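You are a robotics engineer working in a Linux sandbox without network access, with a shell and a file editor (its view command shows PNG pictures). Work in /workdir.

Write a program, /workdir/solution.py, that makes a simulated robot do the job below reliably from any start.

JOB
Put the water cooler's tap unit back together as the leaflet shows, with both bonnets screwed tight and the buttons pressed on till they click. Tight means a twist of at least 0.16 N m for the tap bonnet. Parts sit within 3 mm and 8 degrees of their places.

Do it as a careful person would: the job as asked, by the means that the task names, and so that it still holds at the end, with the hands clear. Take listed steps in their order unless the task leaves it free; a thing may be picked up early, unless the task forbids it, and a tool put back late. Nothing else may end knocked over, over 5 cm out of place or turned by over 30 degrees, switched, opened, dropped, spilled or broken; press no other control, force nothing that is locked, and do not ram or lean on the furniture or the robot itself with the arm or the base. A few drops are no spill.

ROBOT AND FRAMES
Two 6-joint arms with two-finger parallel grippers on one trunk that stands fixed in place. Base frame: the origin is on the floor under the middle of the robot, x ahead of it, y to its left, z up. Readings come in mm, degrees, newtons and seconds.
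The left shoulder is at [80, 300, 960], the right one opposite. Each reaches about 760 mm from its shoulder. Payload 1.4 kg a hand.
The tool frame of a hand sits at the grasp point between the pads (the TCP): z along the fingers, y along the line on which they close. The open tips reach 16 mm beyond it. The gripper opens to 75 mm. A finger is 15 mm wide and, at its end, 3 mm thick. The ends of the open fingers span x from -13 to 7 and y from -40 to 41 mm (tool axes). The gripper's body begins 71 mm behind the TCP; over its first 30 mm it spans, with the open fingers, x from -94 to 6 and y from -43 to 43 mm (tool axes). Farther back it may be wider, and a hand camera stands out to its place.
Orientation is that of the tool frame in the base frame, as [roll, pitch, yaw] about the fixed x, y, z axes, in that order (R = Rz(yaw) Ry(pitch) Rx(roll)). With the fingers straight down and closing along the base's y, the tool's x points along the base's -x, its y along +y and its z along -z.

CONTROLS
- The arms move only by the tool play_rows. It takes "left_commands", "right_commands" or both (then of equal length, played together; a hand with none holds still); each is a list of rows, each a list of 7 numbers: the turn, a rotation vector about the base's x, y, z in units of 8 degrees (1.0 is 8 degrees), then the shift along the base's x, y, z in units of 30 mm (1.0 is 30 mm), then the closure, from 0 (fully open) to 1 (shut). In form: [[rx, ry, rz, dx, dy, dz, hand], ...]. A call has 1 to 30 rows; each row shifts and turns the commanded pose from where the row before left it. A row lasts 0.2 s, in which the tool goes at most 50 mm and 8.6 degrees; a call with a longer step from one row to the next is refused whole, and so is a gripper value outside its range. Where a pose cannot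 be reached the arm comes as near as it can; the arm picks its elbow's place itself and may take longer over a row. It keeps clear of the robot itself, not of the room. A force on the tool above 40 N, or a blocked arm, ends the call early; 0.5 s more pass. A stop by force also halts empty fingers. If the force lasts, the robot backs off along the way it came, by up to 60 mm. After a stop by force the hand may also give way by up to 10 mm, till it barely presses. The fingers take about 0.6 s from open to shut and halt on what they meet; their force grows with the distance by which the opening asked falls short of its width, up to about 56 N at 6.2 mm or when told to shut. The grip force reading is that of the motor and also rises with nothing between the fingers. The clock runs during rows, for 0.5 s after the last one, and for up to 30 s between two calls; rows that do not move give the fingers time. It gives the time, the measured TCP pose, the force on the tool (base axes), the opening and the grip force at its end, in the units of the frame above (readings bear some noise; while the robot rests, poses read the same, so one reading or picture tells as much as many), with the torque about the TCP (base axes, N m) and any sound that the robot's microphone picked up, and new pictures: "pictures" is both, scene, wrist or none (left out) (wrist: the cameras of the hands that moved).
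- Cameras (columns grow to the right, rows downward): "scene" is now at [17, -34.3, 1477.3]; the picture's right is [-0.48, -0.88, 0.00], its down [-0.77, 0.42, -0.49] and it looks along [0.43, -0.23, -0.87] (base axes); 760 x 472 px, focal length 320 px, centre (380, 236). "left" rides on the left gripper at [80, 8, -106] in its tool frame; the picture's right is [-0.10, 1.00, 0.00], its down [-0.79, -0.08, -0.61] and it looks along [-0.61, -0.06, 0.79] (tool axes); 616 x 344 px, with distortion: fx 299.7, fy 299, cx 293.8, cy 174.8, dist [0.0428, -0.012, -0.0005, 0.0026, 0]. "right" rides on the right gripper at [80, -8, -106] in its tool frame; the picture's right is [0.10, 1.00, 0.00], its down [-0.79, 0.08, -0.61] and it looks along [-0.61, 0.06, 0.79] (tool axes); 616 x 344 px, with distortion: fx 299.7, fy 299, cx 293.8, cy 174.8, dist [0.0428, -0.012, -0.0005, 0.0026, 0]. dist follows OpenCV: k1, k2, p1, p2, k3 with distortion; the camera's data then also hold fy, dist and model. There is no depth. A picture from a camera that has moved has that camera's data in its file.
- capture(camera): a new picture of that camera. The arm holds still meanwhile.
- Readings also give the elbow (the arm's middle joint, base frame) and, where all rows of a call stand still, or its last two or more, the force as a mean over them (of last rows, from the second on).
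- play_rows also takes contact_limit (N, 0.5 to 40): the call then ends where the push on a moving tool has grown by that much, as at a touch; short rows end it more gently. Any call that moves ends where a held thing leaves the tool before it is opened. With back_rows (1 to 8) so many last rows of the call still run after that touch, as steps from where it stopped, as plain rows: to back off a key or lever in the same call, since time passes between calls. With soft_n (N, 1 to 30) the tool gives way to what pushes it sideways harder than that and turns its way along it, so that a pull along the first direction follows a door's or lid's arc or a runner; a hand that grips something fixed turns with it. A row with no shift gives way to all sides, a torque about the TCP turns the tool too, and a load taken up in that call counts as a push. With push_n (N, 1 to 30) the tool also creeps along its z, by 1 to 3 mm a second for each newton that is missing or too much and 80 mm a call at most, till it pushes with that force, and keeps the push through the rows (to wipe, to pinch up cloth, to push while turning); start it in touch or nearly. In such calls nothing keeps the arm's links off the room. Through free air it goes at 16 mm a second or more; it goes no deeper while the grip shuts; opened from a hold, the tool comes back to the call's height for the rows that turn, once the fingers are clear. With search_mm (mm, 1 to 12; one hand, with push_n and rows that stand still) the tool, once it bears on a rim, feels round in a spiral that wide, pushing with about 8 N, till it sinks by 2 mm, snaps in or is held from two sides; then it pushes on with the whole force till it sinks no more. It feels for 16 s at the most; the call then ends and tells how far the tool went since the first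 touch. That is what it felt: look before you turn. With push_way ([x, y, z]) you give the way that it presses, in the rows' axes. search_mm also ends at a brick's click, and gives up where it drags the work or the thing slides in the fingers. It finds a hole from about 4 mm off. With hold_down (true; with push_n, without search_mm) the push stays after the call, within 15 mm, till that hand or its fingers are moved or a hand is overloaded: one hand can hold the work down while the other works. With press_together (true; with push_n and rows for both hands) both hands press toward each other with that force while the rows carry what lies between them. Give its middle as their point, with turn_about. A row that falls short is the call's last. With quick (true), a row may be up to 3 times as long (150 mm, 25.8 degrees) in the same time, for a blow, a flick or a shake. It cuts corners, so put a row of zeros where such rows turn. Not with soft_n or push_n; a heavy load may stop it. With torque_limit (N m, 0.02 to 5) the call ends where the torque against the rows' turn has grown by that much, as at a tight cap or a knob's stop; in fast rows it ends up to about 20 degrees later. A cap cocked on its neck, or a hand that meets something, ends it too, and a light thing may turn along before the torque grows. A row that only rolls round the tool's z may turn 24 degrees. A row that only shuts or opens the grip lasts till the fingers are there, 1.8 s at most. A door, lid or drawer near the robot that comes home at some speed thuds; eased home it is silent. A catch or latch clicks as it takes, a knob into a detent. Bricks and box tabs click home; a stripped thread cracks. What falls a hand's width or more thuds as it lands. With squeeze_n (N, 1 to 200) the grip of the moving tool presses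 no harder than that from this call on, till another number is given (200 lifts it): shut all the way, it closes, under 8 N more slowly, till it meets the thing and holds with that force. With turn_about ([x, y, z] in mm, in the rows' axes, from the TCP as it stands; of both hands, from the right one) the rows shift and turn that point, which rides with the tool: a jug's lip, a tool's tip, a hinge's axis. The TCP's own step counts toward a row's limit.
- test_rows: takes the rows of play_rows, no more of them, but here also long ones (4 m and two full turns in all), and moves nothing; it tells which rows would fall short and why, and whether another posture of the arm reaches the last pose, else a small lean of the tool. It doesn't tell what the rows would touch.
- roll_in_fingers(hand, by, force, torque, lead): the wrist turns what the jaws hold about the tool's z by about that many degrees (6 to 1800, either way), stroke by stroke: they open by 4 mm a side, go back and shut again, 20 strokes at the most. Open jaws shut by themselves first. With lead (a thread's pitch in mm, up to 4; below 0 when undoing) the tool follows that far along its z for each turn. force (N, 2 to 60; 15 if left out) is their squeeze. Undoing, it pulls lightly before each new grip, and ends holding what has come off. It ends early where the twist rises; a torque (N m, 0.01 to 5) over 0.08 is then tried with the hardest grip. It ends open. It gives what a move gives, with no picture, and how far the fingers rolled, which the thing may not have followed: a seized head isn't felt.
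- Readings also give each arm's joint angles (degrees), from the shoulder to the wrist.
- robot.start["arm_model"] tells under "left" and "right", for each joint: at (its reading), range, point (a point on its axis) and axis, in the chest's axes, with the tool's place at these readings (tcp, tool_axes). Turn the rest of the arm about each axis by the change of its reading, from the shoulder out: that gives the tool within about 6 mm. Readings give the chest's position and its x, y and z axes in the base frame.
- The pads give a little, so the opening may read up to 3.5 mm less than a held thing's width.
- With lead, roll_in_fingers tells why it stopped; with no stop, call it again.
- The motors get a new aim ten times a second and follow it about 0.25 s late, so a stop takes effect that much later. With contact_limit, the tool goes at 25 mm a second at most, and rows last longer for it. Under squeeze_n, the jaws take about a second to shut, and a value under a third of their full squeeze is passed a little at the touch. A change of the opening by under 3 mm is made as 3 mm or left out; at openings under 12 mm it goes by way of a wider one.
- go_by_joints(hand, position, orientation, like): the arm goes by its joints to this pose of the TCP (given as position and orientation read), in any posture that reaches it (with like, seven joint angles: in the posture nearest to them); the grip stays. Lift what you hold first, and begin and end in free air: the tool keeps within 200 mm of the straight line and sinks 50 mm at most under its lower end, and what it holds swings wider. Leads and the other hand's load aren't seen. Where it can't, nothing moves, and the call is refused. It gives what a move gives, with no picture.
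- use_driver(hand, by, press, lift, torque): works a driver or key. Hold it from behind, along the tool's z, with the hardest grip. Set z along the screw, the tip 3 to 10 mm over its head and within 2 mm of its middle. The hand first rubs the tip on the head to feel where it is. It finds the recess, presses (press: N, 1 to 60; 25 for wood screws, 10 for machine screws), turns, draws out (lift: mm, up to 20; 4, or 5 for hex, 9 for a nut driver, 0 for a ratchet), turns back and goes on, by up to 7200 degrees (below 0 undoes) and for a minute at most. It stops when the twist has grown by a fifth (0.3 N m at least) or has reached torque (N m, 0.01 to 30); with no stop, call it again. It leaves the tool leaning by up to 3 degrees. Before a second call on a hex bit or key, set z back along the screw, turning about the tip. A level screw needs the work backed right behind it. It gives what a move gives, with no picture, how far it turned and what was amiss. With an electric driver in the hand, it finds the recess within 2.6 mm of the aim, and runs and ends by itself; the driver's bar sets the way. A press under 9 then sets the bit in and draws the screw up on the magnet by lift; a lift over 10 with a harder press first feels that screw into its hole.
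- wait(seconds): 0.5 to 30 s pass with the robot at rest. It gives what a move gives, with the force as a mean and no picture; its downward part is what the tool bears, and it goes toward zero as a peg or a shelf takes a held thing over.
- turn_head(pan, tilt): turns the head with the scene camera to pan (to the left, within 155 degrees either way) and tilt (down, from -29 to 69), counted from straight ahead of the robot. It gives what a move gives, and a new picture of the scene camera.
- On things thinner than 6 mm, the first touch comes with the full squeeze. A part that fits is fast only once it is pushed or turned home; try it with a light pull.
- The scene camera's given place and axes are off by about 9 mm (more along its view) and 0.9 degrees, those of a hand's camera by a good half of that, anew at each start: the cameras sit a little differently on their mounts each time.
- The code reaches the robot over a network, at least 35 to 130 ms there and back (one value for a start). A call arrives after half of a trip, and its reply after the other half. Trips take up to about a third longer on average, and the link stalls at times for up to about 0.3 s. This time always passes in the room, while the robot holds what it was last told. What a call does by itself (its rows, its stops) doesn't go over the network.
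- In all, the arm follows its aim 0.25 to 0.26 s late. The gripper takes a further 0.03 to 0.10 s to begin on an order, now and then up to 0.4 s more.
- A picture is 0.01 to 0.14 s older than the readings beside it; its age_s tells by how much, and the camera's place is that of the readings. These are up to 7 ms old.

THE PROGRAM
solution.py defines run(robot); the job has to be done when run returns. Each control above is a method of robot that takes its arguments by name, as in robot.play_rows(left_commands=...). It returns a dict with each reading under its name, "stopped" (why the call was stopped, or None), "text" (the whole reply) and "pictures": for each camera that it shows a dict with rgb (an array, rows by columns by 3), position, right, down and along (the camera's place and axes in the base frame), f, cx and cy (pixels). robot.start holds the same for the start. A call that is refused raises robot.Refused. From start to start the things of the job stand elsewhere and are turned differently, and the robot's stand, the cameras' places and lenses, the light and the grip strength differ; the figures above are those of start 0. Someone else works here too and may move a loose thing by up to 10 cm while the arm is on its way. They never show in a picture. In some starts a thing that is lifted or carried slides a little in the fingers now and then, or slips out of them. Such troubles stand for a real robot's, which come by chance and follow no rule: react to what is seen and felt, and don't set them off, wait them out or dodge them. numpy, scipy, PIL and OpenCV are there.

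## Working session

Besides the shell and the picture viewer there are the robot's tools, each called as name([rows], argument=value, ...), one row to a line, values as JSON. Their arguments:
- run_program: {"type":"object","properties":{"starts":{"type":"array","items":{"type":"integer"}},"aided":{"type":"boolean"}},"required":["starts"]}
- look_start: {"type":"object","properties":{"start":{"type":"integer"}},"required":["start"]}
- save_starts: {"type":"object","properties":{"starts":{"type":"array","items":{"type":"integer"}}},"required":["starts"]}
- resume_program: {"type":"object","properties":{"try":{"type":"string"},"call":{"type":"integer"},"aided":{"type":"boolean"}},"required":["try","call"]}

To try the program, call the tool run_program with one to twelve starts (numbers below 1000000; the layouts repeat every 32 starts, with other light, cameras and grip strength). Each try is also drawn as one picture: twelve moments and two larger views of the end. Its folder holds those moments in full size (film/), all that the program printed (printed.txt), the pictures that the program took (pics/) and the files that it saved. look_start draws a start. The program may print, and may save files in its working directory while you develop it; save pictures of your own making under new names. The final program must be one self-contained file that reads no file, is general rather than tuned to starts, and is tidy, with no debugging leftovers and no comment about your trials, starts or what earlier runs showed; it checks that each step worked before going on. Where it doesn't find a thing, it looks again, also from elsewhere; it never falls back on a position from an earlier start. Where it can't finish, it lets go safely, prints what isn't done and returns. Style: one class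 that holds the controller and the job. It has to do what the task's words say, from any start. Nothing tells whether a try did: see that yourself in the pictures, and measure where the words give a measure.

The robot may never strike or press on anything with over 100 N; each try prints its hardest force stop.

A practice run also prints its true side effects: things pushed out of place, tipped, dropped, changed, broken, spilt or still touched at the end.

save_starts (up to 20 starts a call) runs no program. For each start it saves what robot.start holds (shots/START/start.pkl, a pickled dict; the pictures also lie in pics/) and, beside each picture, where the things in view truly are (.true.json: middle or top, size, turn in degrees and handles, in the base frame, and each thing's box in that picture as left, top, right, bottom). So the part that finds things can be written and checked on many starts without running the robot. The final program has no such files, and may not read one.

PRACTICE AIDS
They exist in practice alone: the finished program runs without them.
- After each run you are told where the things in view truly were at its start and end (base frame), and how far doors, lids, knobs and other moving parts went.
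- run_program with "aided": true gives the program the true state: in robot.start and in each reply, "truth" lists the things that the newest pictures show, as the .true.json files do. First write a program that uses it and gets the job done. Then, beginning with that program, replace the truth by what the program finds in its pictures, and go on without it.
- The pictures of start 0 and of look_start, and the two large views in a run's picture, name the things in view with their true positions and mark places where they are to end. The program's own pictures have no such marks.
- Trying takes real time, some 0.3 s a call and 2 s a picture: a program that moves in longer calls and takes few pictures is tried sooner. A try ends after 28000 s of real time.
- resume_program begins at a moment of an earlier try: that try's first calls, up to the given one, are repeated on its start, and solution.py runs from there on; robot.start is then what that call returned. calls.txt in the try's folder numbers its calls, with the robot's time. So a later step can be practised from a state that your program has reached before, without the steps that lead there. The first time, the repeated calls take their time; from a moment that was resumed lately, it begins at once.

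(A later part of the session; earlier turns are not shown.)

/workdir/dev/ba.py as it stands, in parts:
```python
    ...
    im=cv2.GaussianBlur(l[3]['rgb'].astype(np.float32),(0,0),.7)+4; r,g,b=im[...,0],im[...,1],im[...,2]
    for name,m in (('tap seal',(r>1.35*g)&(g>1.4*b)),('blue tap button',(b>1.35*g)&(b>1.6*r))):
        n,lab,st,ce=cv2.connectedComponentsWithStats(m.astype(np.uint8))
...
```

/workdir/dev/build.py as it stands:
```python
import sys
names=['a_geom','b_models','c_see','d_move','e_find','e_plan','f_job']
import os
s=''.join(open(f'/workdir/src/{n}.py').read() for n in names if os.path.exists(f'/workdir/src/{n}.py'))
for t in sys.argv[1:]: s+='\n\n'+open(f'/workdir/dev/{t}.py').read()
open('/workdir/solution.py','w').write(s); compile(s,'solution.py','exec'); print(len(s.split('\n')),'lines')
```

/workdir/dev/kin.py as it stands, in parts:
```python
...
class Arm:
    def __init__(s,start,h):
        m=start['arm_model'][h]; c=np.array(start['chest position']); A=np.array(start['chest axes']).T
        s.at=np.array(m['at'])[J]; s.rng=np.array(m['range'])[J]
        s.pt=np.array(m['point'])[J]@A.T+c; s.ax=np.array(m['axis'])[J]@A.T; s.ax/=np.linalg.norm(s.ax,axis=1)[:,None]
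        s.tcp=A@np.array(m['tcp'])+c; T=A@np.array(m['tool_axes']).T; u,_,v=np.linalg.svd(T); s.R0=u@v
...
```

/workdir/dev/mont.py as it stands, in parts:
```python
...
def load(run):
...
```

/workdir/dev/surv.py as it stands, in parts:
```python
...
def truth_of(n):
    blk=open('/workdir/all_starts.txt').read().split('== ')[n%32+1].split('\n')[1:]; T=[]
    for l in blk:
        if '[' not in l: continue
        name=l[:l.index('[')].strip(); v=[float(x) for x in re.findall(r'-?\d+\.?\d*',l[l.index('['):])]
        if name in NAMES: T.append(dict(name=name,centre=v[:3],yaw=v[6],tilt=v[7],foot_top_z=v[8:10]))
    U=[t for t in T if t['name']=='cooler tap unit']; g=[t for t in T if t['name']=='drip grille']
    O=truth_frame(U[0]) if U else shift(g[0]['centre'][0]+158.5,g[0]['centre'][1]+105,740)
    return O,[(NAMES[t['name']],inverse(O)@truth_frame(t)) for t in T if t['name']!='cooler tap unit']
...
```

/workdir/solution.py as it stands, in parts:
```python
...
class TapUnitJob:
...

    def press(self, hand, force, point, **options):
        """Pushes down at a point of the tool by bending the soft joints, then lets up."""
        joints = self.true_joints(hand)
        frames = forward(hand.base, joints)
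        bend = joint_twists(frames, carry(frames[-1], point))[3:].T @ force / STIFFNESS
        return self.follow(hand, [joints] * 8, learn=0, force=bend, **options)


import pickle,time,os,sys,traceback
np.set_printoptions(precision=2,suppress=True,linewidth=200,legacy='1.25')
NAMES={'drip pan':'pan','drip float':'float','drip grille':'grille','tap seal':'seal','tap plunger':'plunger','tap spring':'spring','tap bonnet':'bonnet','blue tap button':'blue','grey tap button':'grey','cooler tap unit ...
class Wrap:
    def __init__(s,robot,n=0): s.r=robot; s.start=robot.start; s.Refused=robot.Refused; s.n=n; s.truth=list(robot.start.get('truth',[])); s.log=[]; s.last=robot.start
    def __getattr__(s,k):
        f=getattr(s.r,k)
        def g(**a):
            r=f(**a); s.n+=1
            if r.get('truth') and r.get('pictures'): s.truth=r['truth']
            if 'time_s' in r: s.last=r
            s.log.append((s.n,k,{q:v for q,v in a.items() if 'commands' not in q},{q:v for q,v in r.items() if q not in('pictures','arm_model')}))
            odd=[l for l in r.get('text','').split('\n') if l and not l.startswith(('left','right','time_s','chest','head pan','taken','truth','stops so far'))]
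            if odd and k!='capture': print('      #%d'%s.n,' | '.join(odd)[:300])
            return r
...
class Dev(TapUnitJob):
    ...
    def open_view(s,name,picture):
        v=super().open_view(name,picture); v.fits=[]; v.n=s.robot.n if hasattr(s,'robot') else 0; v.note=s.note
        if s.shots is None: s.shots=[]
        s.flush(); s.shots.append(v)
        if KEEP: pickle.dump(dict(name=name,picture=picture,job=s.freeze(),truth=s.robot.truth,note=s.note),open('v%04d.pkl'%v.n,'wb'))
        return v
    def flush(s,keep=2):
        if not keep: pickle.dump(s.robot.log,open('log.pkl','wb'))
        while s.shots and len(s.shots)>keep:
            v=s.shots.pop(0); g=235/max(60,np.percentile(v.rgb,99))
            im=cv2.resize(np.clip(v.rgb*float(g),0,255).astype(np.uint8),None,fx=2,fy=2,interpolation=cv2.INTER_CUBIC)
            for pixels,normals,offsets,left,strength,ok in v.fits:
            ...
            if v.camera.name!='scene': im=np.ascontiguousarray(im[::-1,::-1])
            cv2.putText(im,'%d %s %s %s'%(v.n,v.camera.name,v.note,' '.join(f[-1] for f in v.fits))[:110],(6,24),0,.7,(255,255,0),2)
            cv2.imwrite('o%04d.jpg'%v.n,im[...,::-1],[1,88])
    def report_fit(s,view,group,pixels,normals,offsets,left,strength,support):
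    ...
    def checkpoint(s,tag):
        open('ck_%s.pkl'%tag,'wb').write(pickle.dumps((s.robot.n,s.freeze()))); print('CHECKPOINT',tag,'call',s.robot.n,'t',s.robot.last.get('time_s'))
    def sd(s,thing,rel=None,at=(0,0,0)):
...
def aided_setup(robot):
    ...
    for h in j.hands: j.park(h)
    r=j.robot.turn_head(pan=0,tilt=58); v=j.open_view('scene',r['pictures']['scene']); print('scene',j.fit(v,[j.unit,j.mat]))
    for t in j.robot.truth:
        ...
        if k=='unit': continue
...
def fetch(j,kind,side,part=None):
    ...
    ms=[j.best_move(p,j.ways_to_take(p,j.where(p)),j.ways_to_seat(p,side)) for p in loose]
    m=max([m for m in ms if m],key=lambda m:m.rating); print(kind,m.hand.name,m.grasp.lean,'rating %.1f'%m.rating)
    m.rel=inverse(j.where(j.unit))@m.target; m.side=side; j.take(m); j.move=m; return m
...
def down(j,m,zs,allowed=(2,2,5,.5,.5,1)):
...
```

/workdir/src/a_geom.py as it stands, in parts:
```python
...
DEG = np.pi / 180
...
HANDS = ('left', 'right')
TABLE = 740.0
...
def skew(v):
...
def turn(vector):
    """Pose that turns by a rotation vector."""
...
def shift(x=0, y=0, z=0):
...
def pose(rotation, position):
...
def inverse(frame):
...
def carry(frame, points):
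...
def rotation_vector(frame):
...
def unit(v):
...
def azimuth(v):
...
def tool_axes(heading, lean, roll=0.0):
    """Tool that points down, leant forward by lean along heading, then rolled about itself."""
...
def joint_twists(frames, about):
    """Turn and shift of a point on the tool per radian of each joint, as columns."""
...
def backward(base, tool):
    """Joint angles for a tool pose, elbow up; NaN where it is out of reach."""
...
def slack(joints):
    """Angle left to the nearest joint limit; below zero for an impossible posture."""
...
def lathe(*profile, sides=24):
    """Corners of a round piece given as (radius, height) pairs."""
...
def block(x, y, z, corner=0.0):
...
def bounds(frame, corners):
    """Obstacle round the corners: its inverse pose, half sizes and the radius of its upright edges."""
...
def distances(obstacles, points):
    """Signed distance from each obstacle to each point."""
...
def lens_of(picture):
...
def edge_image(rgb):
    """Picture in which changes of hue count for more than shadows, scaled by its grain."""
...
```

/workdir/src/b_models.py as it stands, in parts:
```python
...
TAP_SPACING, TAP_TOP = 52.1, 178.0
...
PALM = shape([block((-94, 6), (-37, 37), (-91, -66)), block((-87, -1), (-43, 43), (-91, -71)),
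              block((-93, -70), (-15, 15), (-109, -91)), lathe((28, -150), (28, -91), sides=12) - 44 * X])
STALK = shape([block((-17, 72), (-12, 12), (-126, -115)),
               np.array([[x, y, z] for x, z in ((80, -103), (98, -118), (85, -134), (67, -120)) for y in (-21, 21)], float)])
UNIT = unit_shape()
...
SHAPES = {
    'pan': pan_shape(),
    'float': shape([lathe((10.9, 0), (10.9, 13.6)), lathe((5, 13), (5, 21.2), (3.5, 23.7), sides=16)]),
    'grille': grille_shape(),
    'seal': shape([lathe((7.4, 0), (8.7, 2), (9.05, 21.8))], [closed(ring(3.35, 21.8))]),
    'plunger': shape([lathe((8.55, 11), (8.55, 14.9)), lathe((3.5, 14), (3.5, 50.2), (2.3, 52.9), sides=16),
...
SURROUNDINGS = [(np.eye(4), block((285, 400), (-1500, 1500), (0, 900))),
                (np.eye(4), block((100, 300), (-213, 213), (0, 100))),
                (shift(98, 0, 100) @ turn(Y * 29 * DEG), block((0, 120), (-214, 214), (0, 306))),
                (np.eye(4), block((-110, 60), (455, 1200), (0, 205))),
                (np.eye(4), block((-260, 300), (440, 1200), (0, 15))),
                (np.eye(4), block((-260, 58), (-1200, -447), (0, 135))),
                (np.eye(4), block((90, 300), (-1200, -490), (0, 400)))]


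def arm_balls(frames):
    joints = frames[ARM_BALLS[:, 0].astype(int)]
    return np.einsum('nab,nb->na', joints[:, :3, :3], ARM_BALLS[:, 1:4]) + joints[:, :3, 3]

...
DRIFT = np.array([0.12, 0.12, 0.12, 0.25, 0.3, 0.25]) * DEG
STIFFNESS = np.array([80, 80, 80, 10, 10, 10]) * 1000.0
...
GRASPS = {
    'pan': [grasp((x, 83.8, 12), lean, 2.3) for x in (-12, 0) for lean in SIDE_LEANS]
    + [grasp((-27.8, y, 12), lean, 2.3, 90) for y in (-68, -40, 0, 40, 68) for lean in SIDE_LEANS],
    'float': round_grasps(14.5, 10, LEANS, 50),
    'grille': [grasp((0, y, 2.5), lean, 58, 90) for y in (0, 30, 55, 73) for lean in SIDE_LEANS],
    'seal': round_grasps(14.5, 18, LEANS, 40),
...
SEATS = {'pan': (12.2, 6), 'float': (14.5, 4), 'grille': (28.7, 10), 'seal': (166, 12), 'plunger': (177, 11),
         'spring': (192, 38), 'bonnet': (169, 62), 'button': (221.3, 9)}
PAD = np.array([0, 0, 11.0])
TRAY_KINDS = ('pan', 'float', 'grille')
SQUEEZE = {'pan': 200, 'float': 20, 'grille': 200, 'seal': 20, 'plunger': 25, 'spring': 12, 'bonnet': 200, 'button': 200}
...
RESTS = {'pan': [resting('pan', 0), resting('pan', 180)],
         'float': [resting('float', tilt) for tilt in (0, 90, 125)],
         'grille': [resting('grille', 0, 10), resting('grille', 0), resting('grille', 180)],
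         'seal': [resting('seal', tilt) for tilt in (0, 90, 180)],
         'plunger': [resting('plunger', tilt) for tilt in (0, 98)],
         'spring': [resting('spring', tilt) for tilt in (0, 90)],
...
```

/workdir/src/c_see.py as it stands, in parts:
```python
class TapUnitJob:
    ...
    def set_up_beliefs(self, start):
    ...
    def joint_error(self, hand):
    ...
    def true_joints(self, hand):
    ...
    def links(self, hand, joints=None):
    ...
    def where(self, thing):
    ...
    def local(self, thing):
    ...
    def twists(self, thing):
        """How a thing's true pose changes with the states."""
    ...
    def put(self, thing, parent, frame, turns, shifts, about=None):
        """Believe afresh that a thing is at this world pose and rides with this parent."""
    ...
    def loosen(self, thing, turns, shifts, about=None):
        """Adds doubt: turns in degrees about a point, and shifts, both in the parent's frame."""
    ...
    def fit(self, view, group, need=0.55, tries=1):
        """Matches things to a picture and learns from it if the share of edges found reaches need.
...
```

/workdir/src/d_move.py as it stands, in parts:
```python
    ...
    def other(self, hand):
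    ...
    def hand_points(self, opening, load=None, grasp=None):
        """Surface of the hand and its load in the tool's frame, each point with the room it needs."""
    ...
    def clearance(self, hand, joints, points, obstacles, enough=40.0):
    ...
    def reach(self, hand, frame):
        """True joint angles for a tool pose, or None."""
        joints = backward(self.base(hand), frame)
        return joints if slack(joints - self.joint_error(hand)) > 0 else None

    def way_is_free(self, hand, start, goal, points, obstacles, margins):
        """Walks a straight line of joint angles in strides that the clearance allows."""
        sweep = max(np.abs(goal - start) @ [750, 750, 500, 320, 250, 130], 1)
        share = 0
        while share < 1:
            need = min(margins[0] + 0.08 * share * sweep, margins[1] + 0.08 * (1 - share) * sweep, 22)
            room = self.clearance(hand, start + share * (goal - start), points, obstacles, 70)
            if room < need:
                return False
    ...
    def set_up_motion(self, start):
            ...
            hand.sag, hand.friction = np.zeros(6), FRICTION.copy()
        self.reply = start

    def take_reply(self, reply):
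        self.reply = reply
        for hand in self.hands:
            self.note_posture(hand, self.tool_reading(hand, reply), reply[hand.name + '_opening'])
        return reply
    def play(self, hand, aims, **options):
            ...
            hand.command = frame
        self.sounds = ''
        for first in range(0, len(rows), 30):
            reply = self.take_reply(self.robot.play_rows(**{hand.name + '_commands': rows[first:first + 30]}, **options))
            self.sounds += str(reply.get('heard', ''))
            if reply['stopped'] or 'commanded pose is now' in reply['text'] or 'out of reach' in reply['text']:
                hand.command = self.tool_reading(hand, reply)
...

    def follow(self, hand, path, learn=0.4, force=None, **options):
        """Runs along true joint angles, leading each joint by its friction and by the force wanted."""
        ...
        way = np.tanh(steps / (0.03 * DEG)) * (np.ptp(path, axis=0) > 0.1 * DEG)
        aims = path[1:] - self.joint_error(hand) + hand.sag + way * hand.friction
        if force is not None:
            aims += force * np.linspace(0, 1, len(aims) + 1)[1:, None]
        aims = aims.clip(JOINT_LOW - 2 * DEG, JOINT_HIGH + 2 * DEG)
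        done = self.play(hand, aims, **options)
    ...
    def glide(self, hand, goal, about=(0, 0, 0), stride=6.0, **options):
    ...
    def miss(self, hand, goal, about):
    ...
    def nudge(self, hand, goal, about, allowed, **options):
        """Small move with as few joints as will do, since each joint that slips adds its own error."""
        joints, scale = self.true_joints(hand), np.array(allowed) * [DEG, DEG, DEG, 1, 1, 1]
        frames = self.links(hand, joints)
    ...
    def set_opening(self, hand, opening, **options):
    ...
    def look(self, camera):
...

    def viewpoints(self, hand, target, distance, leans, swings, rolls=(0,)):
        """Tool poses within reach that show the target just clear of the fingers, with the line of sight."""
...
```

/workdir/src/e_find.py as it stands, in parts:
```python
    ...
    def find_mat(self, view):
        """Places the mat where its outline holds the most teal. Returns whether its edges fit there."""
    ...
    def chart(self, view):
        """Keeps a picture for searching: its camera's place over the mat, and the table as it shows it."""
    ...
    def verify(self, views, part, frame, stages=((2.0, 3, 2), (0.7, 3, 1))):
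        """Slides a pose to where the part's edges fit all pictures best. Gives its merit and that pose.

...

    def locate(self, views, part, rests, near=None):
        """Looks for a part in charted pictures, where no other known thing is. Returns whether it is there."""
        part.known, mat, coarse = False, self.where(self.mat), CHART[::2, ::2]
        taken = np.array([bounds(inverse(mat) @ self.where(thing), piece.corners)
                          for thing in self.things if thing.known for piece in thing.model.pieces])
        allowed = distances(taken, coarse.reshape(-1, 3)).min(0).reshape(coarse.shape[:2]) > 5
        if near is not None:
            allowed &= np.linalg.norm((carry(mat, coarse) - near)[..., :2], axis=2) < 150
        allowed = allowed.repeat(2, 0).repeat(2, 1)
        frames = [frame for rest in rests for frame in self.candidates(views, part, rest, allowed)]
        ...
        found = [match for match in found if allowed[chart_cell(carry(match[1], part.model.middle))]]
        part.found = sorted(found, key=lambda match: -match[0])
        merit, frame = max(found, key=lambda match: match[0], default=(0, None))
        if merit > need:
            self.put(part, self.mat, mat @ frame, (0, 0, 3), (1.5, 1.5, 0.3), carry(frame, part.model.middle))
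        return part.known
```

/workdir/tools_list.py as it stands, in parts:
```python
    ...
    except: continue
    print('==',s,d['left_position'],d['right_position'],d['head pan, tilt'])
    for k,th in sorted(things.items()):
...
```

```bash
cd /workdir && export OMP_NUM_THREADS=1 OPENBLAS_NUM_THREADS=1; git init -q . 2>/dev/null; printf 'runs\nshots\npics\nstart0\n' > .gitignore; git add -A >/dev/null 2>&1; git -c user.name=a -c user.email=a@b commit -qm ctx4 2>&1 | tail -1
python3 - <<'E'
s=open('src/b_models.py').read()
s=s.replace("""                (np.eye(4), block((90, 300), (-1200, -490), (0, 400)))]
""","""                (np.eye(4), block((90, 300), (-1200, -490), (0, 400)))]
# Sockets, pegs and rails that belong to the mat.
SURROUNDINGS += [(shift(26, y), lathe((8, 0), (8, 12))) for y in (-235, 235)]
SURROUNDINGS += [(shift(-52, y), lathe((4, 0), (4, 6))) for y in (-166, 166)]
SURROUNDINGS += [(shift(0, y), block((-200, -117), (-4, 4), (0, 10))) for y in (-55, -156)]
""")
s+='''

# The leaflet's steps: the part and its tap (1 is cold, on the left; 0 is the drip tray).
STEPS = [('pan', 0), ('float', 0), ('grille', 0), *product(('seal', 'plunger', 'spring', 'bonnet'), (1, -1)),
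         ('blue button', 1), ('grey button', -1)]
GUIDES = {'float': 'pan', 'grille': 'pan', 'spring': 'plunger', 'bonnet': 'plunger', 'button': 'plunger'}
SURVEY_SPOTS = [(-150, 120), (-140, 330), (80, 300), (20, 170)]
SPARE_SPOTS = [(-60, 0), (-200, 0), (-200, 250), (-60, 400), (-60, 250), (150, 330), (40, 130)]
'''
open('src/b_models.py','w').write(s)

s=open('src/d_move.py').read()
s=s.replace('''        joints = backward(self.base(hand), frame)
        return joints if slack(joints - self.joint_error(hand)) > 0 else None
''','''        joints = backward(self.base(hand), frame)
        return joints if self.spare(hand, joints, frame) > 0 else None

    def spare(self, hand, joints, frame):
        """Degrees left to a joint's limit, or to where a straight elbow makes the readings useless."""
        left = slack(joints - self.joint_error(hand))
        if left > 0:
            unshifted = backward(hand.shoulder, frame)
            left = min(left, slack(unshifted) + 2 * DEG, 22 * DEG - abs(unshifted[2] - joints[2]))
        return left / DEG
''')
s=s.replace("        self.sounds = ''\n","").replace("        self.reply = start\n","        self.reply, self.sounds = start, ''\n")
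s=s.replace("            self.sounds += str(reply.get('heard', ''))\n","").replace("""        self.reply = reply
""","""        self.reply = reply
        self.sounds += str(reply.get('heard', ''))
""")
s=s.replace("joints, scale = self.true_joints(hand), np.array(allowed)","joints, scale = self.true_joints(hand), np.array(allowed)")
a=s.index("    def viewpoints(")
s=s[:a]+'''    def press(self, hand, force, point, **options):
        """Pushes down at a point of the tool by bending the soft joints."""
        joints = self.true_joints(hand)
        return self.follow(hand, [joints] * 8, learn=0, force=self.bend(hand, joints, force, point), **options)

    def bend(self, hand, joints, force, point):
        frames = self.links(hand, joints)
        return -force * joint_twists(frames, carry(frames[-1], point))[5] / STIFFNESS

    def let_up(self, hand):
        self.follow(hand, [self.true_joints(hand)] * 2, learn=0)

    @staticmethod
    def insist(condition, trouble):
        if not condition:
            raise RuntimeError(trouble)

    def park(self, hand):
        frame = pose(tool_axes(hand.side * 40 * DEG, 10 * DEG), [280, hand.side * 480, 1040])
        if np.abs(self.miss(hand, frame, PAD)[3:]).max() > 30:
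            self.insist(self.travel(hand, frame), f'the {hand.name} hand did not get out of the way')
'''
open('src/d_move.py','w').write(s)
E
cat > src/e_plan.py <<'E'

    # ------------------------------------------------------------ choosing grasps

    def rate_pose(self, hand, frame, opening, obstacles):
        """How much room and reach a tool pose leaves; None where it has too little."""
        joints = backward(self.base(hand), frame)
        spare = self.spare(hand, joints, frame)
        if spare < 2:
            return None
        points = self.hand_points(opening)
        tips = points[:, 3] == 0
        tip = self.clearance(hand, joints, points[tips], obstacles, 4)
        body = self.clearance(hand, joints, points[~tips], obstacles, 14) if tip > 0.5 else 0
        if body < 1:
            return None
        strain = 1.5 * joints[4] ** 2 + 0.5 * joints[5] ** 2 + max(55 - joints[2] / DEG, 0) / 8
        return tip + 2 * np.sqrt(body) + 1.5 * np.sqrt(min(spare, 16)) - strain

    @staticmethod
    def backed_off(tool, distance):
        """A tool pose drawn back between straight up and along the fingers."""
        return shift(*distance * unit(Z - tool[:3, 2])) @ tool

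    def best_spin(self, hand, part, frame, hold, opening, rise, obstacles):
        """Best of the equal poses of a part at a place, for a grasp: its rating and that pose."""
        rated = []
        for spin in (0, 180) if part.model.radius > 50 else range(0, 360, 10):
            spun = frame @ turn(Z * spin * DEG)
            if (spun @ hold)[2, 2] < 0.2:
                rated.append((self.rate_pose(hand, spun @ hold, opening, obstacles), spun))
        for rating, spun in sorted((entry for entry in rated if entry[0] is not None), key=lambda entry: -entry[0]):
            tool = spun @ hold
            if all(self.rate_pose(hand, step, opening, obstacles) is not None
                   for step in (shift(z=rise) @ tool, self.backed_off(tool, 20), self.backed_off(tool, 50))):
                return rating, spun
        return None

    def ways_to_take(self, part, frame):
        """Rating and spun pose by hand and grasp, for a part that lies at frame."""
        ways = {}
        for hand in self.hands:
            obstacles = self.obstacles(hand, [part])
            for number, grasp in enumerate(GRASPS[part.kind]):
                best = self.best_spin(hand, part, frame, grasp.hold, grasp.width + 2 * GAP, 15, obstacles)
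                if best:
                    ways[hand.name, number] = best
        return ways

    def ways_to_seat(self, part, side):
        """The same for its seat. What goes under the taps may be brought with its far side raised."""
        ways, home = {}, self.where(self.unit) @ seat(part.kind, side)
        edge, rise = part.model.corners[:, 0].max(), SEATS[part.kind][1] + 5
        for hand in self.hands:
            obstacles = self.obstacles(hand, [part])
            for tilt in (0, 6, 12, 18, 25) if part.kind in TRAY_KINDS else (0,):
                frame = home @ shift(-edge) @ turn(-Y * tilt * DEG) @ shift(edge)
                for number, grasp in enumerate(GRASPS[part.kind]):
                    best = self.best_spin(hand, part, frame, grasp.hold, grasp.width + 6, rise, obstacles)
                    if best and best[0] - tilt / 4 > ways.get((hand.name, number), (-99,))[0]:
                        ways[hand.name, number] = best[0] - tilt / 4, best[1]
        return ways

    def best_move(self, part, sources, targets, side=None):
        """The carry that suits both ends best, or None. It ends at a seat, or with no side on the mat."""
        moves = []
        for name, number in sorted(sources.keys() & targets.keys()):
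            (first, source), (last, target) = sources[name, number], targets[name, number]
            grasp = GRASPS[part.kind][number]
            moves.append(SimpleNamespace(
                part=part, hand=self.hands[HANDS.index(name)], grasp=grasp, number=number, side=side, guide=None,
                spin=inverse(self.where(part)) @ source, offset=np.zeros(3),
                target=inverse(self.where(self.mat if side is None else self.unit)) @ target,
                rating=min(first, last) + 0.2 * (first + last) + grasp.merit))
        return max(moves, key=lambda move: move.rating, default=None)

    def free_rests(self, part):
        """Poses in which a part can be laid down on the mat, clear of everything else."""
        mat = self.where(self.mat)
        obstacles = np.array([bounds(self.where(thing), piece.corners) for thing in self.things
                              if thing.known and thing is not part for piece in thing.model.pieces])
        grid = np.array([[x, y, 8] for x in range(-180, 20, 20) for y in range(-340, 341, 20)], float)
        room = np.minimum(distances(obstacles, carry(mat, grid)).min(0), part.model.radius + 60)
        merit = room - 0.08 * np.linalg.norm(carry(mat, grid)[:, :2] - [400, 0], axis=1)
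        for _ in range(4):
            spot = grid[merit.argmax()]
            merit[np.linalg.norm(grid - spot, axis=1) < 130] = -np.inf
            for rest in RESTS[part.kind]:
                turned = part.model.radius > 50 or abs(rest[2, 2]) < 0.9
                for yaw in range(0, 180 if part.model.radius > 50 else 360, 45) if turned else (0,):
                    frame = mat @ shift(*spot[:2]) @ turn(Z * yaw * DEG) @ rest
                    points = carry(frame, self.skins[part.kind])
                    if points[:, 2].min() < TABLE + 3 and distances(obstacles, points).min() > 12:
                        yield frame

    def plan_detour(self, part, sources, targets):
        """First carry of a way to the seat over one or two stops on the mat, or None."""
        stops, options = [], []
        for frame in self.free_rests(part):
            ways = self.ways_to_take(part, frame)
            first, last = self.best_move(part, sources, ways), self.best_move(part, ways, targets)
            stops.append((first, ways, last))
            if first and last:
                options.append((min(first.rating, last.rating), first))
                if options[-1][0] > 17 or len(options) > 5:
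                    break
        if not options:
            for (first, ways, _), (_, others, last) in product(stops, stops):
                between = first and last and self.best_move(part, ways, others)
                if between:
                    options.append((min(first.rating, between.rating, last.rating), first))
        return max(options, key=lambda option: option[0], default=(0, None))[1]

    def plan(self, parts, side):
        """The next carry towards getting one of these parts onto its seat."""
        targets = self.ways_to_seat(parts[0], side)
        sources = [self.ways_to_take(part, self.where(part)) for part in parts]
        moves = [self.best_move(part, ways, targets, side) for part, ways in zip(parts, sources)]
        move = max(filter(None, moves), key=lambda move: move.rating, default=None)
        for part, ways in zip(parts, sources):
            move = move or (ways and self.plan_detour(part, ways, targets))
        self.insist(move, f'found no way to grasp the {parts[0].name} and seat it')
        return move

    def plan_strokes(self, part):
        """Hand, grasp and range of spins with which an upright bonnet can be turned farthest."""
        frame, spins, options = shift(*self.where(part)[:3, 3]), np.arange(-120, 121, 5) * DEG, []
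        for hand in self.hands:
            obstacles = self.obstacles(hand, [part])
            for grasp in (grasp for grasp in GRASPS[part.kind] if 50 <= grasp.lean <= 80):
                tools = [frame @ turn(Z * spin) @ grasp.hold for spin in spins]
                ratings = np.array([self.rate_pose(hand, tool, STROKE_OPENING, obstacles) or 0 for tool in tools])
                for low, count in product(range(len(spins)), range(4, 19, 2)):
                    span = ratings[low:low + count + 1]
                    if len(span) > count and span.min() > 8:
                        options.append((count + span.min() + grasp.merit, hand, grasp, spins[low + count], spins[low]))
        self.insist(options, 'found no room to turn the bonnet')
        return max(options, key=lambda option: option[0])[1:]
E
cat >> src/b_models.py <<'E'
GAP = 5.0
STROKE_OPENING = 48.0


def seat(kind, side):
    """A part's final pose in the unit's frame."""
    return shift(0, side * TAP_SPACING, SEATS[kind][0])
E
cat > src/f_job.py <<'E'

    # ------------------------------------------------------------ looking

    def observe(self, hand, target, prefer, ranges=(220, 290, 370), room=30, keep_clear=()):
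        """Brings a hand's camera to see the target clear of the fingers, along a line that prefer rates high."""
        if hand.opening < 70:
            self.set_opening(hand, 75)
        obstacles, points = np.array([*self.obstacles(hand), *keep_clear]), self.hand_points(hand.opening)
        camera, options = self.local(hand.camera), []
        ray = camera[:3, :3] @ unit(np.array([0, -0.18, 1]))
        for distance, lean, swing in product(ranges, range(-24, 61, 12), range(-60, 61, 15)):
            axes = tool_axes(azimuth(target - hand.shoulder) + swing * DEG, lean * DEG)
            frame = pose(axes, target - carry(axes, camera[:3, 3] + distance * ray))
            joints = backward(self.base(hand), frame)
            if self.spare(hand, joints, frame) > 4:
                ease = 1 - 0.05 * joints[4] ** 2 - 0.05 * joints[5] ** 2 - max(55 - joints[2] / DEG, 0) / 100
                options.append((prefer(carry(axes, ray)) * ease / distance ** 0.7, frame, joints))
        failures = 0
        for _, frame, joints in sorted(options, key=lambda option: -option[0]):
            sight = np.linspace((frame @ camera)[:3, 3], target, 60)[:-8]
            if distances(obstacles, sight).min() > 4 and self.clearance(hand, joints, points, obstacles, 70) > room:
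                failures += 1
                if self.travel(hand, frame) or failures == 3:
                    break
        return failures and np.abs(self.miss(hand, frame, PAD)[3:]).max() < 30

    def recheck(self, view, thing, others=()):
        """Fits a thing where it should be and, if that fits badly, where it may have slid to."""
        need, before = self.least_support(thing), (self.state, self.doubt.copy())
        support = self.fit(view, [thing, *others], need)
        if not 0 <= support < need + 0.25:
            return support
        after, (self.state, self.doubt) = (self.state, self.doubt), before
        if thing is self.unit:
            self.loosen(thing, (0, 0, 3), (5, 5, 0))
            drift = view.camera.parent.states[6:12]
            self.doubt[drift, drift] += (2 * DRIFT) ** 2 * view.camera.parent.arm
        elif thing.parent.arm:
            self.loosen(thing, (2, 8, 2), (4, 0.4, 4), PAD)
        elif thing.parent is self.unit:
            self.loosen(thing, (6, 6, 2), (2, 2, 4))
        else:
            self.loosen(thing, (0, 0, 10), (8, 8, 0), carry(self.local(thing), thing.model.middle))
        need = max(support, need) + 0.12
        wider = self.fit(view, [thing, *others], need, 2)
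        if wider < need:
            self.state, self.doubt = after
        return wider if wider >= need else support

    @staticmethod
    def least_support(thing):
        return 0.35 if thing.name in ('pan', 'spring') else 0.5

    def study(self, hand, *parts):
        """Takes a picture and places the camera by the unit and mat. The view tells which parts it found."""
        view = self.look(hand.camera)
        if hand.opening > 4 and not hand.held:
            self.fit(view, hand.fingers)
        self.recheck(view, self.unit, [self.mat])
        view.seen = [self.recheck(view, part) >= self.least_support(part) for part in parts]
        return view

    def look_from_head(self):
        for hand in self.hands:
            self.park(hand)
        return self.open_view('scene', self.take_reply(self.robot.turn_head(pan=0, tilt=58))['pictures']['scene'])

    def look_down(self, target, ranges):
        """Charted pictures, one or none, of a place on the table from above."""
        for hand in sorted(self.hands, key=lambda hand: -hand.side * target[1]):
            self.park(self.other(hand))
            if not hand.held and self.observe(hand, target, lambda ray: ray[2] ** 2, ranges):
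                return [self.chart(self.study(hand))]
        return []

    def calibrate(self, hand):
        """Learns an arm's errors from pictures of the unit."""
        good = 0
        for x, y, slope in ((-60, 40, 0.6), (0, 0, 0.85), (-40, 90, 0.5), (-100, 0, 0.8), (-60, -40, 0.7)):
            target = carry(self.where(self.unit), [x, y * hand.side, 70])
            if self.observe(hand, target, lambda ray: 1 - abs(ray[2] + slope), (310, 380), 35 if good else 60):
                view = self.look(hand.camera)
                self.fit(view, hand.fingers)
                good += self.fit(view, [self.unit, self.mat], 0.76, 12) >= 0.76
                if good == 2:
                    return
        self.insist(good, f'the {hand.name} camera did not find the unit')

    def survey(self):
        """Finds the unit, the arms' errors and the parts."""
        for _ in range(3):
            overview = self.look_from_head()
            if self.find_mat(overview):
                break
        self.loosen(self.mat, 0, (6, 6, 0))
        views = []
        for hand in self.hands:
            self.calibrate(hand)
            for x, y in SURVEY_SPOTS:
                views += self.look_down(carry(self.where(self.mat), [x, y * hand.side, 10]), (310, 380))
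            self.park(hand)
        views.append(self.overview())
        for part in self.parts:
            merit, place = self.locate(views, part, RESTS[part.kind][:1])
            if place is not None and (part.kind == 'bonnet' or merit < 1.6):
                views += self.look_down(place, (210, 260, 320))
                self.locate(views, part, RESTS[part.kind][:1])

    def overview(self):
        view = self.look_from_head()
        self.recheck(view, self.unit, [self.mat])
        return self.chart(view)

    def hunt(self, part):
        """Looks for a part from more and more places, beginning where it was last seen."""
        mat, last, views = self.where(self.mat), self.where(part)[:3, 3], [self.overview()]
        spots = [carry(mat, [x, y * side, 10]) for x, y in SURVEY_SPOTS + SPARE_SPOTS for side in (1, -1)]
        spots = sorted([last * [1, 1, 0] + (TABLE + 10) * Z, *spots], key=lambda spot: np.linalg.norm(spot - last))
        for first in range(0, len(spots), 3):
            for spot in spots[first:first + 3]:
                views += self.look_down(spot, (310, 380))
            merit, place = self.locate(views, part, RESTS[part.kind])
            if merit > 0.7:
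                views += self.look_down(place, (210, 260, 320))
                if self.locate(views, part, RESTS[part.kind])[0] > 1:
                    return
        part.known = False

    # ------------------------------------------------------------ taking and laying down

    def approach(self, hand, part, hold, opening):
        """Brings the open fingers round a part, looking at it on the way."""
        def goal(distance):
            return self.backed_off(self.where(part) @ hold, distance)

        self.park(self.other(hand))
        self.set_opening(hand, opening)
        self.insist(self.travel(hand, goal(75)) or self.travel(hand, goal(50)), f'found no way to the {part.name}')
        planned = goal(0)
        for distance in (30, 8, 0):
            if part.parent is self.mat:
                self.loosen(part, 0, (0.5, 0.5, 0))
            if not self.study(hand, part).seen[0] and distance == 30 and part.parent is self.mat:
                part.known = False
            self.insist(part.known and np.linalg.norm((goal(0) - planned)[:3, 3]) < 10, f'the {part.name} has moved')
            self.insist(not distance or self.glide(hand, goal(distance)), f'the way to the {part.name} is blocked')
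            self.settle(hand, goal(distance), PAD, (2, 2, 2, 1.5, 1.5, 1.5) if distance else (1.5, 1.5, 1.5, 0.8, 0.8, 0.8), 5)
        self.insist(np.abs(self.miss(hand, goal(0), PAD)[3:]).max() < 3, f'the hand did not reach the {part.name}')

    def grips(self, hand, width):
        return max(width - 4.5, 1) < hand.opening < width + 2

    def shut(self, hand, part, grasp):
        self.set_opening(hand, 0, squeeze_n=SQUEEZE[part.kind])
        if not self.grips(hand, grasp.width) or SQUEEZE[part.kind] < 200:
            self.set_opening(hand, 0)
        if not self.grips(hand, grasp.width):
            self.set_opening(hand, grasp.width + 2 * GAP)
            self.insist(False, f'the fingers missed the {part.name}')

    def take(self, move):
        hand, part, grasp = move.hand, move.part, move.grasp
        self.approach(hand, part, move.spin @ grasp.hold, grasp.width + 2 * GAP)
        self.shut(hand, part, grasp)
        off = inverse(self.where(hand)) @ self.where(part) @ move.spin @ grasp.hold
        centred = pose(turn(Y * rotation_vector(off)[1]), carry(off, PAD) * [1, 0, 1]) @ shift(*-PAD)
        self.put(part, hand, self.where(hand) @ centred @ inverse(grasp.hold), (0.7, 1.5, 0.7), (0.6, 0.25, 0.6), PAD)
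        hand.held, hand.move = part, move
        self.carry_on(move, self.glide(hand, shift(z=20) @ self.where(hand)))
        self.glide(hand, self.backed_off(self.where(hand), 30))
        self.carry_on(move, True)
        self.study(hand, part)

    def carry_on(self, move, arrived):
        """Checks a stage of a carry, and allows for a little sliding in the fingers."""
        self.insist(self.grips(move.hand, move.grasp.width), f'the {move.part.name} slipped out')
        self.insist(arrived, f'the way with the {move.part.name} is blocked')
        self.loosen(move.part, (0.2, 1, 0.2), (0.4, 0.05, 0.4), PAD)

    def destination(self, move):
        """Where the part is to go. A seat follows the part that it rests on or slides over."""
        if move.side is None:
            return self.where(self.mat) @ move.target
        frame = shift(*move.offset)
        if move.guide:
            guide = self.local(move.guide)
            top = carry(guide, Z * move.guide.model.corners[:, 2].max())
            frame = frame @ shift(top[0], top[1] - move.side * TAP_SPACING) @ turn(Z * azimuth(guide[:3, 0]) * (not move.side))
        return self.where(self.unit) @ frame @ move.target

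    def goal(self, move, height):
        return shift(z=height) @ self.destination(move) @ inverse(self.local(move.part))

    def foot(self, move):
        return self.local(move.part)[:3, 3]

    def height(self, move):
        return self.where(move.part)[2, 3] - self.destination(move)[2, 3]

    def release(self, move, frame, parent, turns, shifts):
        """Opens the fingers round a part that is then expected at frame, and draws back."""
        hand = move.hand
        self.put(move.part, parent, frame, turns, shifts)
        hand.held = None
        self.set_opening(hand, move.grasp.width + 2 * GAP - 2)
        self.insist(self.glide(hand, self.backed_off(self.where(hand), 50)), 'the hand did not get clear')

    def lay_down(self, move):
        hand, part = move.hand, move.part
        self.park(self.other(hand))
        self.carry_on(move, self.travel(hand, self.goal(move, 40)))
        self.study(hand, part)
        self.carry_on(move, self.glide(hand, self.goal(move, 10)))
        self.study(hand, part)
        self.settle(hand, self.goal(move, 4), PAD, (1.5, 1.5, 3, 3, 3, 1), 4)
        self.lower(move, -0.5, 3)
        level = self.destination(move)
        self.release(move, shift(*(self.where(part) - level)[:2, 3]) @ level, self.mat, (0, 0, 3), (2, 2, 0.2))
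        self.study(hand, part)

    # ------------------------------------------------------------ seating

    def watch(self, move):
        """Looks at the held part and its seat with both hands' cameras. Returns whether one saw the part."""
        parts = [move.part, move.guide] if move.guide else [move.part]
        return any([self.study(hand, *parts).seen[0] for hand in (move.hand, self.other(move.hand))])

    def post_observer(self, move):
        hand, target = move.hand, self.destination(move)[:3, 3] + Z * min(SEATS[move.part.kind][1], 30)
        across, steep = unit(carry(self.where(hand), PAD) - self.where(hand.camera)[:3, 3]), not move.side
        keep_clear = [bounds(self.goal(move, 0), piece.corners) for piece in PALM.pieces + STALK.pieces]
        self.observe(self.other(hand), target, lambda ray: (1 - (ray @ across) ** 2) * np.hypot(*ray[:2]) ** 0.5
                     * (min(-ray[2], 0.7) if steep else 1), keep_clear=keep_clear)

    def align(self, move, height, rounds=2):
        allowed = (1, 1, 0.3, 0.4, 0.4, 1.2) if move.part.model.radius > 50 else (1.5, 1.5, 8, 0.35, 0.35, 1.2)
        for _ in range(rounds):
            self.watch(move)
            self.settle(move.hand, self.goal(move, height), self.foot(move), allowed)

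    def lower(self, move, height, play=0.5):
        """Sinks the part in short steps, which keeps the push light, till it is at height or sinks no more."""
        allowed, stalls = (2, 2, 0.5 if move.part.model.radius > 50 else 8, play, play, 1.2), 0
        while stalls < 2 and self.height(move) > height + 0.6:
            before = self.height(move)
            self.nudge(move.hand, self.goal(move, max(before - 6, height - 1 - stalls)), self.foot(move), allowed, learn=0)
            self.insist(self.grips(move.hand, move.grasp.width), f'the {move.part.name} slipped out')
            stalls = stalls + 1 if self.height(move) > before - 0.7 else 0

    def mate(self, move):
        """Brings a held part home, trying again a little aside where it stays on a rim."""
        hand, part, depth = move.hand, move.part, SEATS[move.part.kind][1]
        self.park(self.other(hand))
        self.carry_on(move, self.travel(hand, self.goal(move, depth + 25)))
        self.study(hand, part)
        self.carry_on(move, self.glide(hand, self.goal(move, depth + 8)))
        self.post_observer(move)
        for aside in ((0, 0), (0, 0), (0.8, 0), (-0.8, 0), (0, 0.8), (0, -0.8)):
            move.offset, self.sounds = np.array([*aside, 0]), ''
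            self.align(move, depth + 3)
            if part.kind == 'bonnet':
                self.lower(move, 20, 1)
                self.align(move, 19, 1)
                self.lower(move, 12)
                self.settle(hand, self.goal(move, 12), self.foot(move), (1, 1, 8, 0.4, 0.4, 2), 3)
            self.lower(move, 0)
            for force in PRESSES.get(part.kind, ()):
                if 'snap' not in self.sounds:
                    self.press(hand, force, self.foot(move))
            self.let_up(hand)
            self.loosen(self.unit, (0, 0, 0.2), (0.3, 0.3, 0))
            self.carry_on(move, True)
            self.watch(move)
            if 'snap' in self.sounds if part.kind == 'button' else self.height(move) < HOME[part.kind]:
                return
            self.carry_on(move, self.glide(hand, shift(z=depth + 6 - self.height(move)) @ self.where(hand), learn=0))
        self.insist(False, f'the {part.name} did not go home')

    def misplacement(self, part, side):
        """How far a part is from its seat: sideways and upward in mm, and its tilt in degrees."""
        off = inverse(self.where(self.unit) @ seat(part.kind, side)) @ self.where(part)
        middle = carry(off, part.model.middle) - part.model.middle
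        return np.array([np.hypot(*middle[:2]), middle[2], np.arccos(min(off[2, 2], 1)) / DEG])

    def leave_seated(self, move):
        """Lets go of a part on its seat and checks that it sits."""
        part, frame = move.part, self.where(self.unit) @ seat(move.part.kind, move.side)
        big = part.model.radius > 50
        self.release(move, frame, self.unit, (2, 1.5, 0.5) if big else (3, 3, 0), (0.8, 0.8, 1.5))
        seen = self.watch(move)
        if not seen:
            self.observe(move.hand, frame[:3, 3] + 15 * Z, lambda ray: 1 - abs(ray[2] + 0.6))
            part.known = self.study(move.hand, part).seen[0]
        self.insist(part.known, f'the {part.name} fell off its seat')
        self.insist((self.misplacement(part, move.side) < SITS[part.kind]).all(), f'the {part.name} sits askew')

    # ------------------------------------------------------------ screwing

    def twist(self, hand, part, angle, step, force, limit):
        """Turns the gripped bonnet clockwise, pressing it down. Gives the angle reached and whether it jammed."""
        axis, start = shift(*self.where(part)[:3, 3]), self.where(hand)
        path = [backward(self.base(hand), axis @ turn(-Z * turned) @ inverse(axis) @ start)
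                for turned in np.linspace(0, angle, int(np.ceil(angle / DEG / step - 0.01)) + 1)]
        self.insist(not np.isnan(path).any(), 'the turn is out of reach')
        self.press(hand, force, PAD)
        bends = np.array([self.bend(hand, joints, force, PAD) for joints in path[1:]])
        done = self.follow(hand, path[1:], learn=0, lead=bends, torque_limit=limit)
        self.let_up(hand)
        return -rotation_vector(self.where(hand) @ inverse(start))[2], not done

    def start_thread(self, move):
        """Gives the bonnet its first turn as far as there is room, then lets go."""
        hand, part = move.hand, move.part
        self.park(self.other(hand))
        axis, obstacles, angle = shift(*self.where(part)[:3, 3]), self.obstacles(hand), 0
        while angle < 60 * DEG and self.rate_pose(hand, axis @ turn(-Z * (angle + 10 * DEG)) @ inverse(axis) @ self.where(hand),
                                                  STROKE_OPENING, obstacles):
            angle += 10 * DEG
        if angle:
            self.twist(hand, part, angle, 2, 4, 0.2)
        self.release(move, self.where(self.unit) @ shift(z=7) @ seat('bonnet', move.side), self.unit, (1, 1, 0), (0.4, 0.4, 2))

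    def screw(self, part, side):
        """Turns a bonnet down stroke by stroke, till a fresh grip can't turn it any farther."""
        hand, grasp, first, last = self.plan_strokes(part)

        def tool(spin):
            return shift(*self.where(part)[:3, 3]) @ turn(Z * spin) @ grasp.hold

        self.approach(hand, part, inverse(self.where(part)) @ tool(first), STROKE_OPENING)
        jammed, total = False, 0
        while total < 5.5 * 2 * np.pi:
            self.shut(hand, part, grasp)
            yaw = azimuth(self.local(self.unit)[:3, 0])
            if jammed:
                turned, tight = self.twist(hand, part, 12 * DEG, 0.6, 8, 0.28)
            else:
                turned, tight = self.twist(hand, part, first - last, 3, 6, 0.18)[::1]
            total += max(turned, 20 * DEG)
            self.set_opening(hand, STROKE_OPENING)
            self.loosen(self.unit, (0, 0, 1.5 if jammed or tight else 0.3), (0.4, 0.4, 0), carry(self.local(self.unit), self.local(part)[:3, 3]))
            self.loosen(part, 0, (0, 0, 0.5))
            if jammed or tight:
                self.study(hand, part)
            dragged = yaw - azimuth(self.local(self.unit)[:3, 0]) > 2 * DEG
            if (jammed and tight or dragged) and self.misplacement(part, side)[1] < 1.5:
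                self.insist(self.glide(hand, self.backed_off(self.where(hand), 50)), 'the hand did not get clear')
                return
            jammed = tight and not jammed
            now = azimuth(-(self.where(hand) @ inverse(grasp.hold))[:3, 0] * -1)
            back = [backward(self.base(hand), tool(spin)) for spin in np.linspace(now, first, int(abs(first - now) / DEG / 6) + 2)[1:]]
            self.insist(not np.isnan(back).any() and self.follow(hand, back), 'the way round the bonnet is blocked')
            self.study(hand, part)
            self.settle(hand, tool(first), PAD, (1.5, 1.5, 5, 0.8, 0.8, 1.5), 3)
        self.insist(False, 'the bonnet does not get tight')

    # ------------------------------------------------------------ the job

    def recover(self):
        """After trouble: lays down what is still held and gets both hands clear."""
        for hand in self.hands:
            if hand.held and not self.grips(hand, hand.move.grasp.width):
                self.put(hand.held, self.mat, self.where(hand.held), 0, 0)
                hand.held.known, hand.held = False, None
            joints = self.true_joints(hand)
            if self.clearance(hand, joints, self.hand_points(hand.opening, hand.held), self.obstacles(hand)) < 15:
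                self.glide(hand, shift(z=30) @ self.where(hand) if hand.held else self.backed_off(self.where(hand), 45), learn=0)
        for hand in self.hands:
            if hand.held:
                part, key = hand.held, (hand.name, hand.move.number)
                stops = (self.best_move(part, {key: (20, np.eye(4))}, self.ways_to_take(part, frame)) for frame in self.free_rests(part))
                stop = next(filter(None, stops), None)
                self.insist(stop, f'found no place to lay the {part.name} down')
                self.lay_down(stop)

    def advance(self, name, side):
        """Makes one carry of a step. Returns whether the step is then done."""
        started = self.placed.get((name, side))
        if not started:
            parts = [part for part in self.parts if part.name == name and not any(part is other for other in self.placed.values())]
            for part in parts:
                if not part.known:
                    self.hunt(part)
            parts = [part for part in parts if part.parent is self.unit and part.known] or [part for part in parts if part.known]
            self.insist(parts, f'the {name} is not to be seen')
            for hand in self.hands:
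                self.park(hand)
            move = self.plan(parts, side)
            self.take(move)
            if move.side is None:
                self.lay_down(move)
                return False
            move.guide = self.placed.get((GUIDES.get(move.part.kind), side))
            self.mate(move)
            self.start_thread(move) if name == 'bonnet' else self.leave_seated(move)
            self.placed[name, side] = move.part
        if name == 'bonnet':
            self.screw(self.placed[name, side], side)
        return True

    def install(self, name, side):
        for _ in range(10):
            try:
                self.recover()
                if self.advance(name, side):
                    return True
            except (RuntimeError, self.robot.Refused) as trouble:
                print(f'{name}: {trouble}; trying again')
        return False

    def __init__(self, robot):
        self.robot, self.placed = robot, {}
        self.set_up_beliefs(robot.start)
        self.set_up_motion(robot.start)

    def run(self):
        self.survey()
        self.assemble(STEPS)

    def assemble(self, steps):
        for number, (name, side) in enumerate(steps):
            if not self.install(name, side):
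                print('Not done:', ', '.join(name for name, _ in steps[number:]))
                break
        else:
            print('The tap unit is assembled.')
        self.recover()
        for hand in self.hands:
            self.park(hand)
E
python3 - <<'E'
s=open('/workdir/src/b_models.py').read()
s+='''

# Pushes that bring a part home (N); how far above its seat it may be let go; how far off it may then sit.
PRESSES = {'seal': (6, 10), 'plunger': (6,), 'bonnet': (4,), 'button': (7, 11, 14, 17)}
HOME = {'pan': 3, 'float': 2.5, 'grille': 5.5, 'seal': 3, 'plunger': 3, 'spring': 6, 'bonnet': 10.5}
SITS = {'pan': (2.8, 1.8, 3), 'float': (2.8, 1.6, 6), 'grille': (2.8, 1.8, 3), 'seal': (2, 3, 8), 'plunger': (3, 3, 8),
        'spring': (4, 4, 15), 'button': (3, 3, 9)}
'''
open('/workdir/src/b_models.py','w').write(s)
s=open('/workdir/src/d_move.py').read()
s=s.replace("def follow(self, hand, path, learn=0.4, force=None, **options):","def follow(self, hand, path, learn=0.4, lead=0, **options):")
s=s.replace(""" + hand.sag + way * hand.friction
        if force is not None:
            aims += force * np.linspace(0, 1, len(aims) + 1)[1:, None]
""",""" + hand.sag + way * hand.friction + lead
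""")
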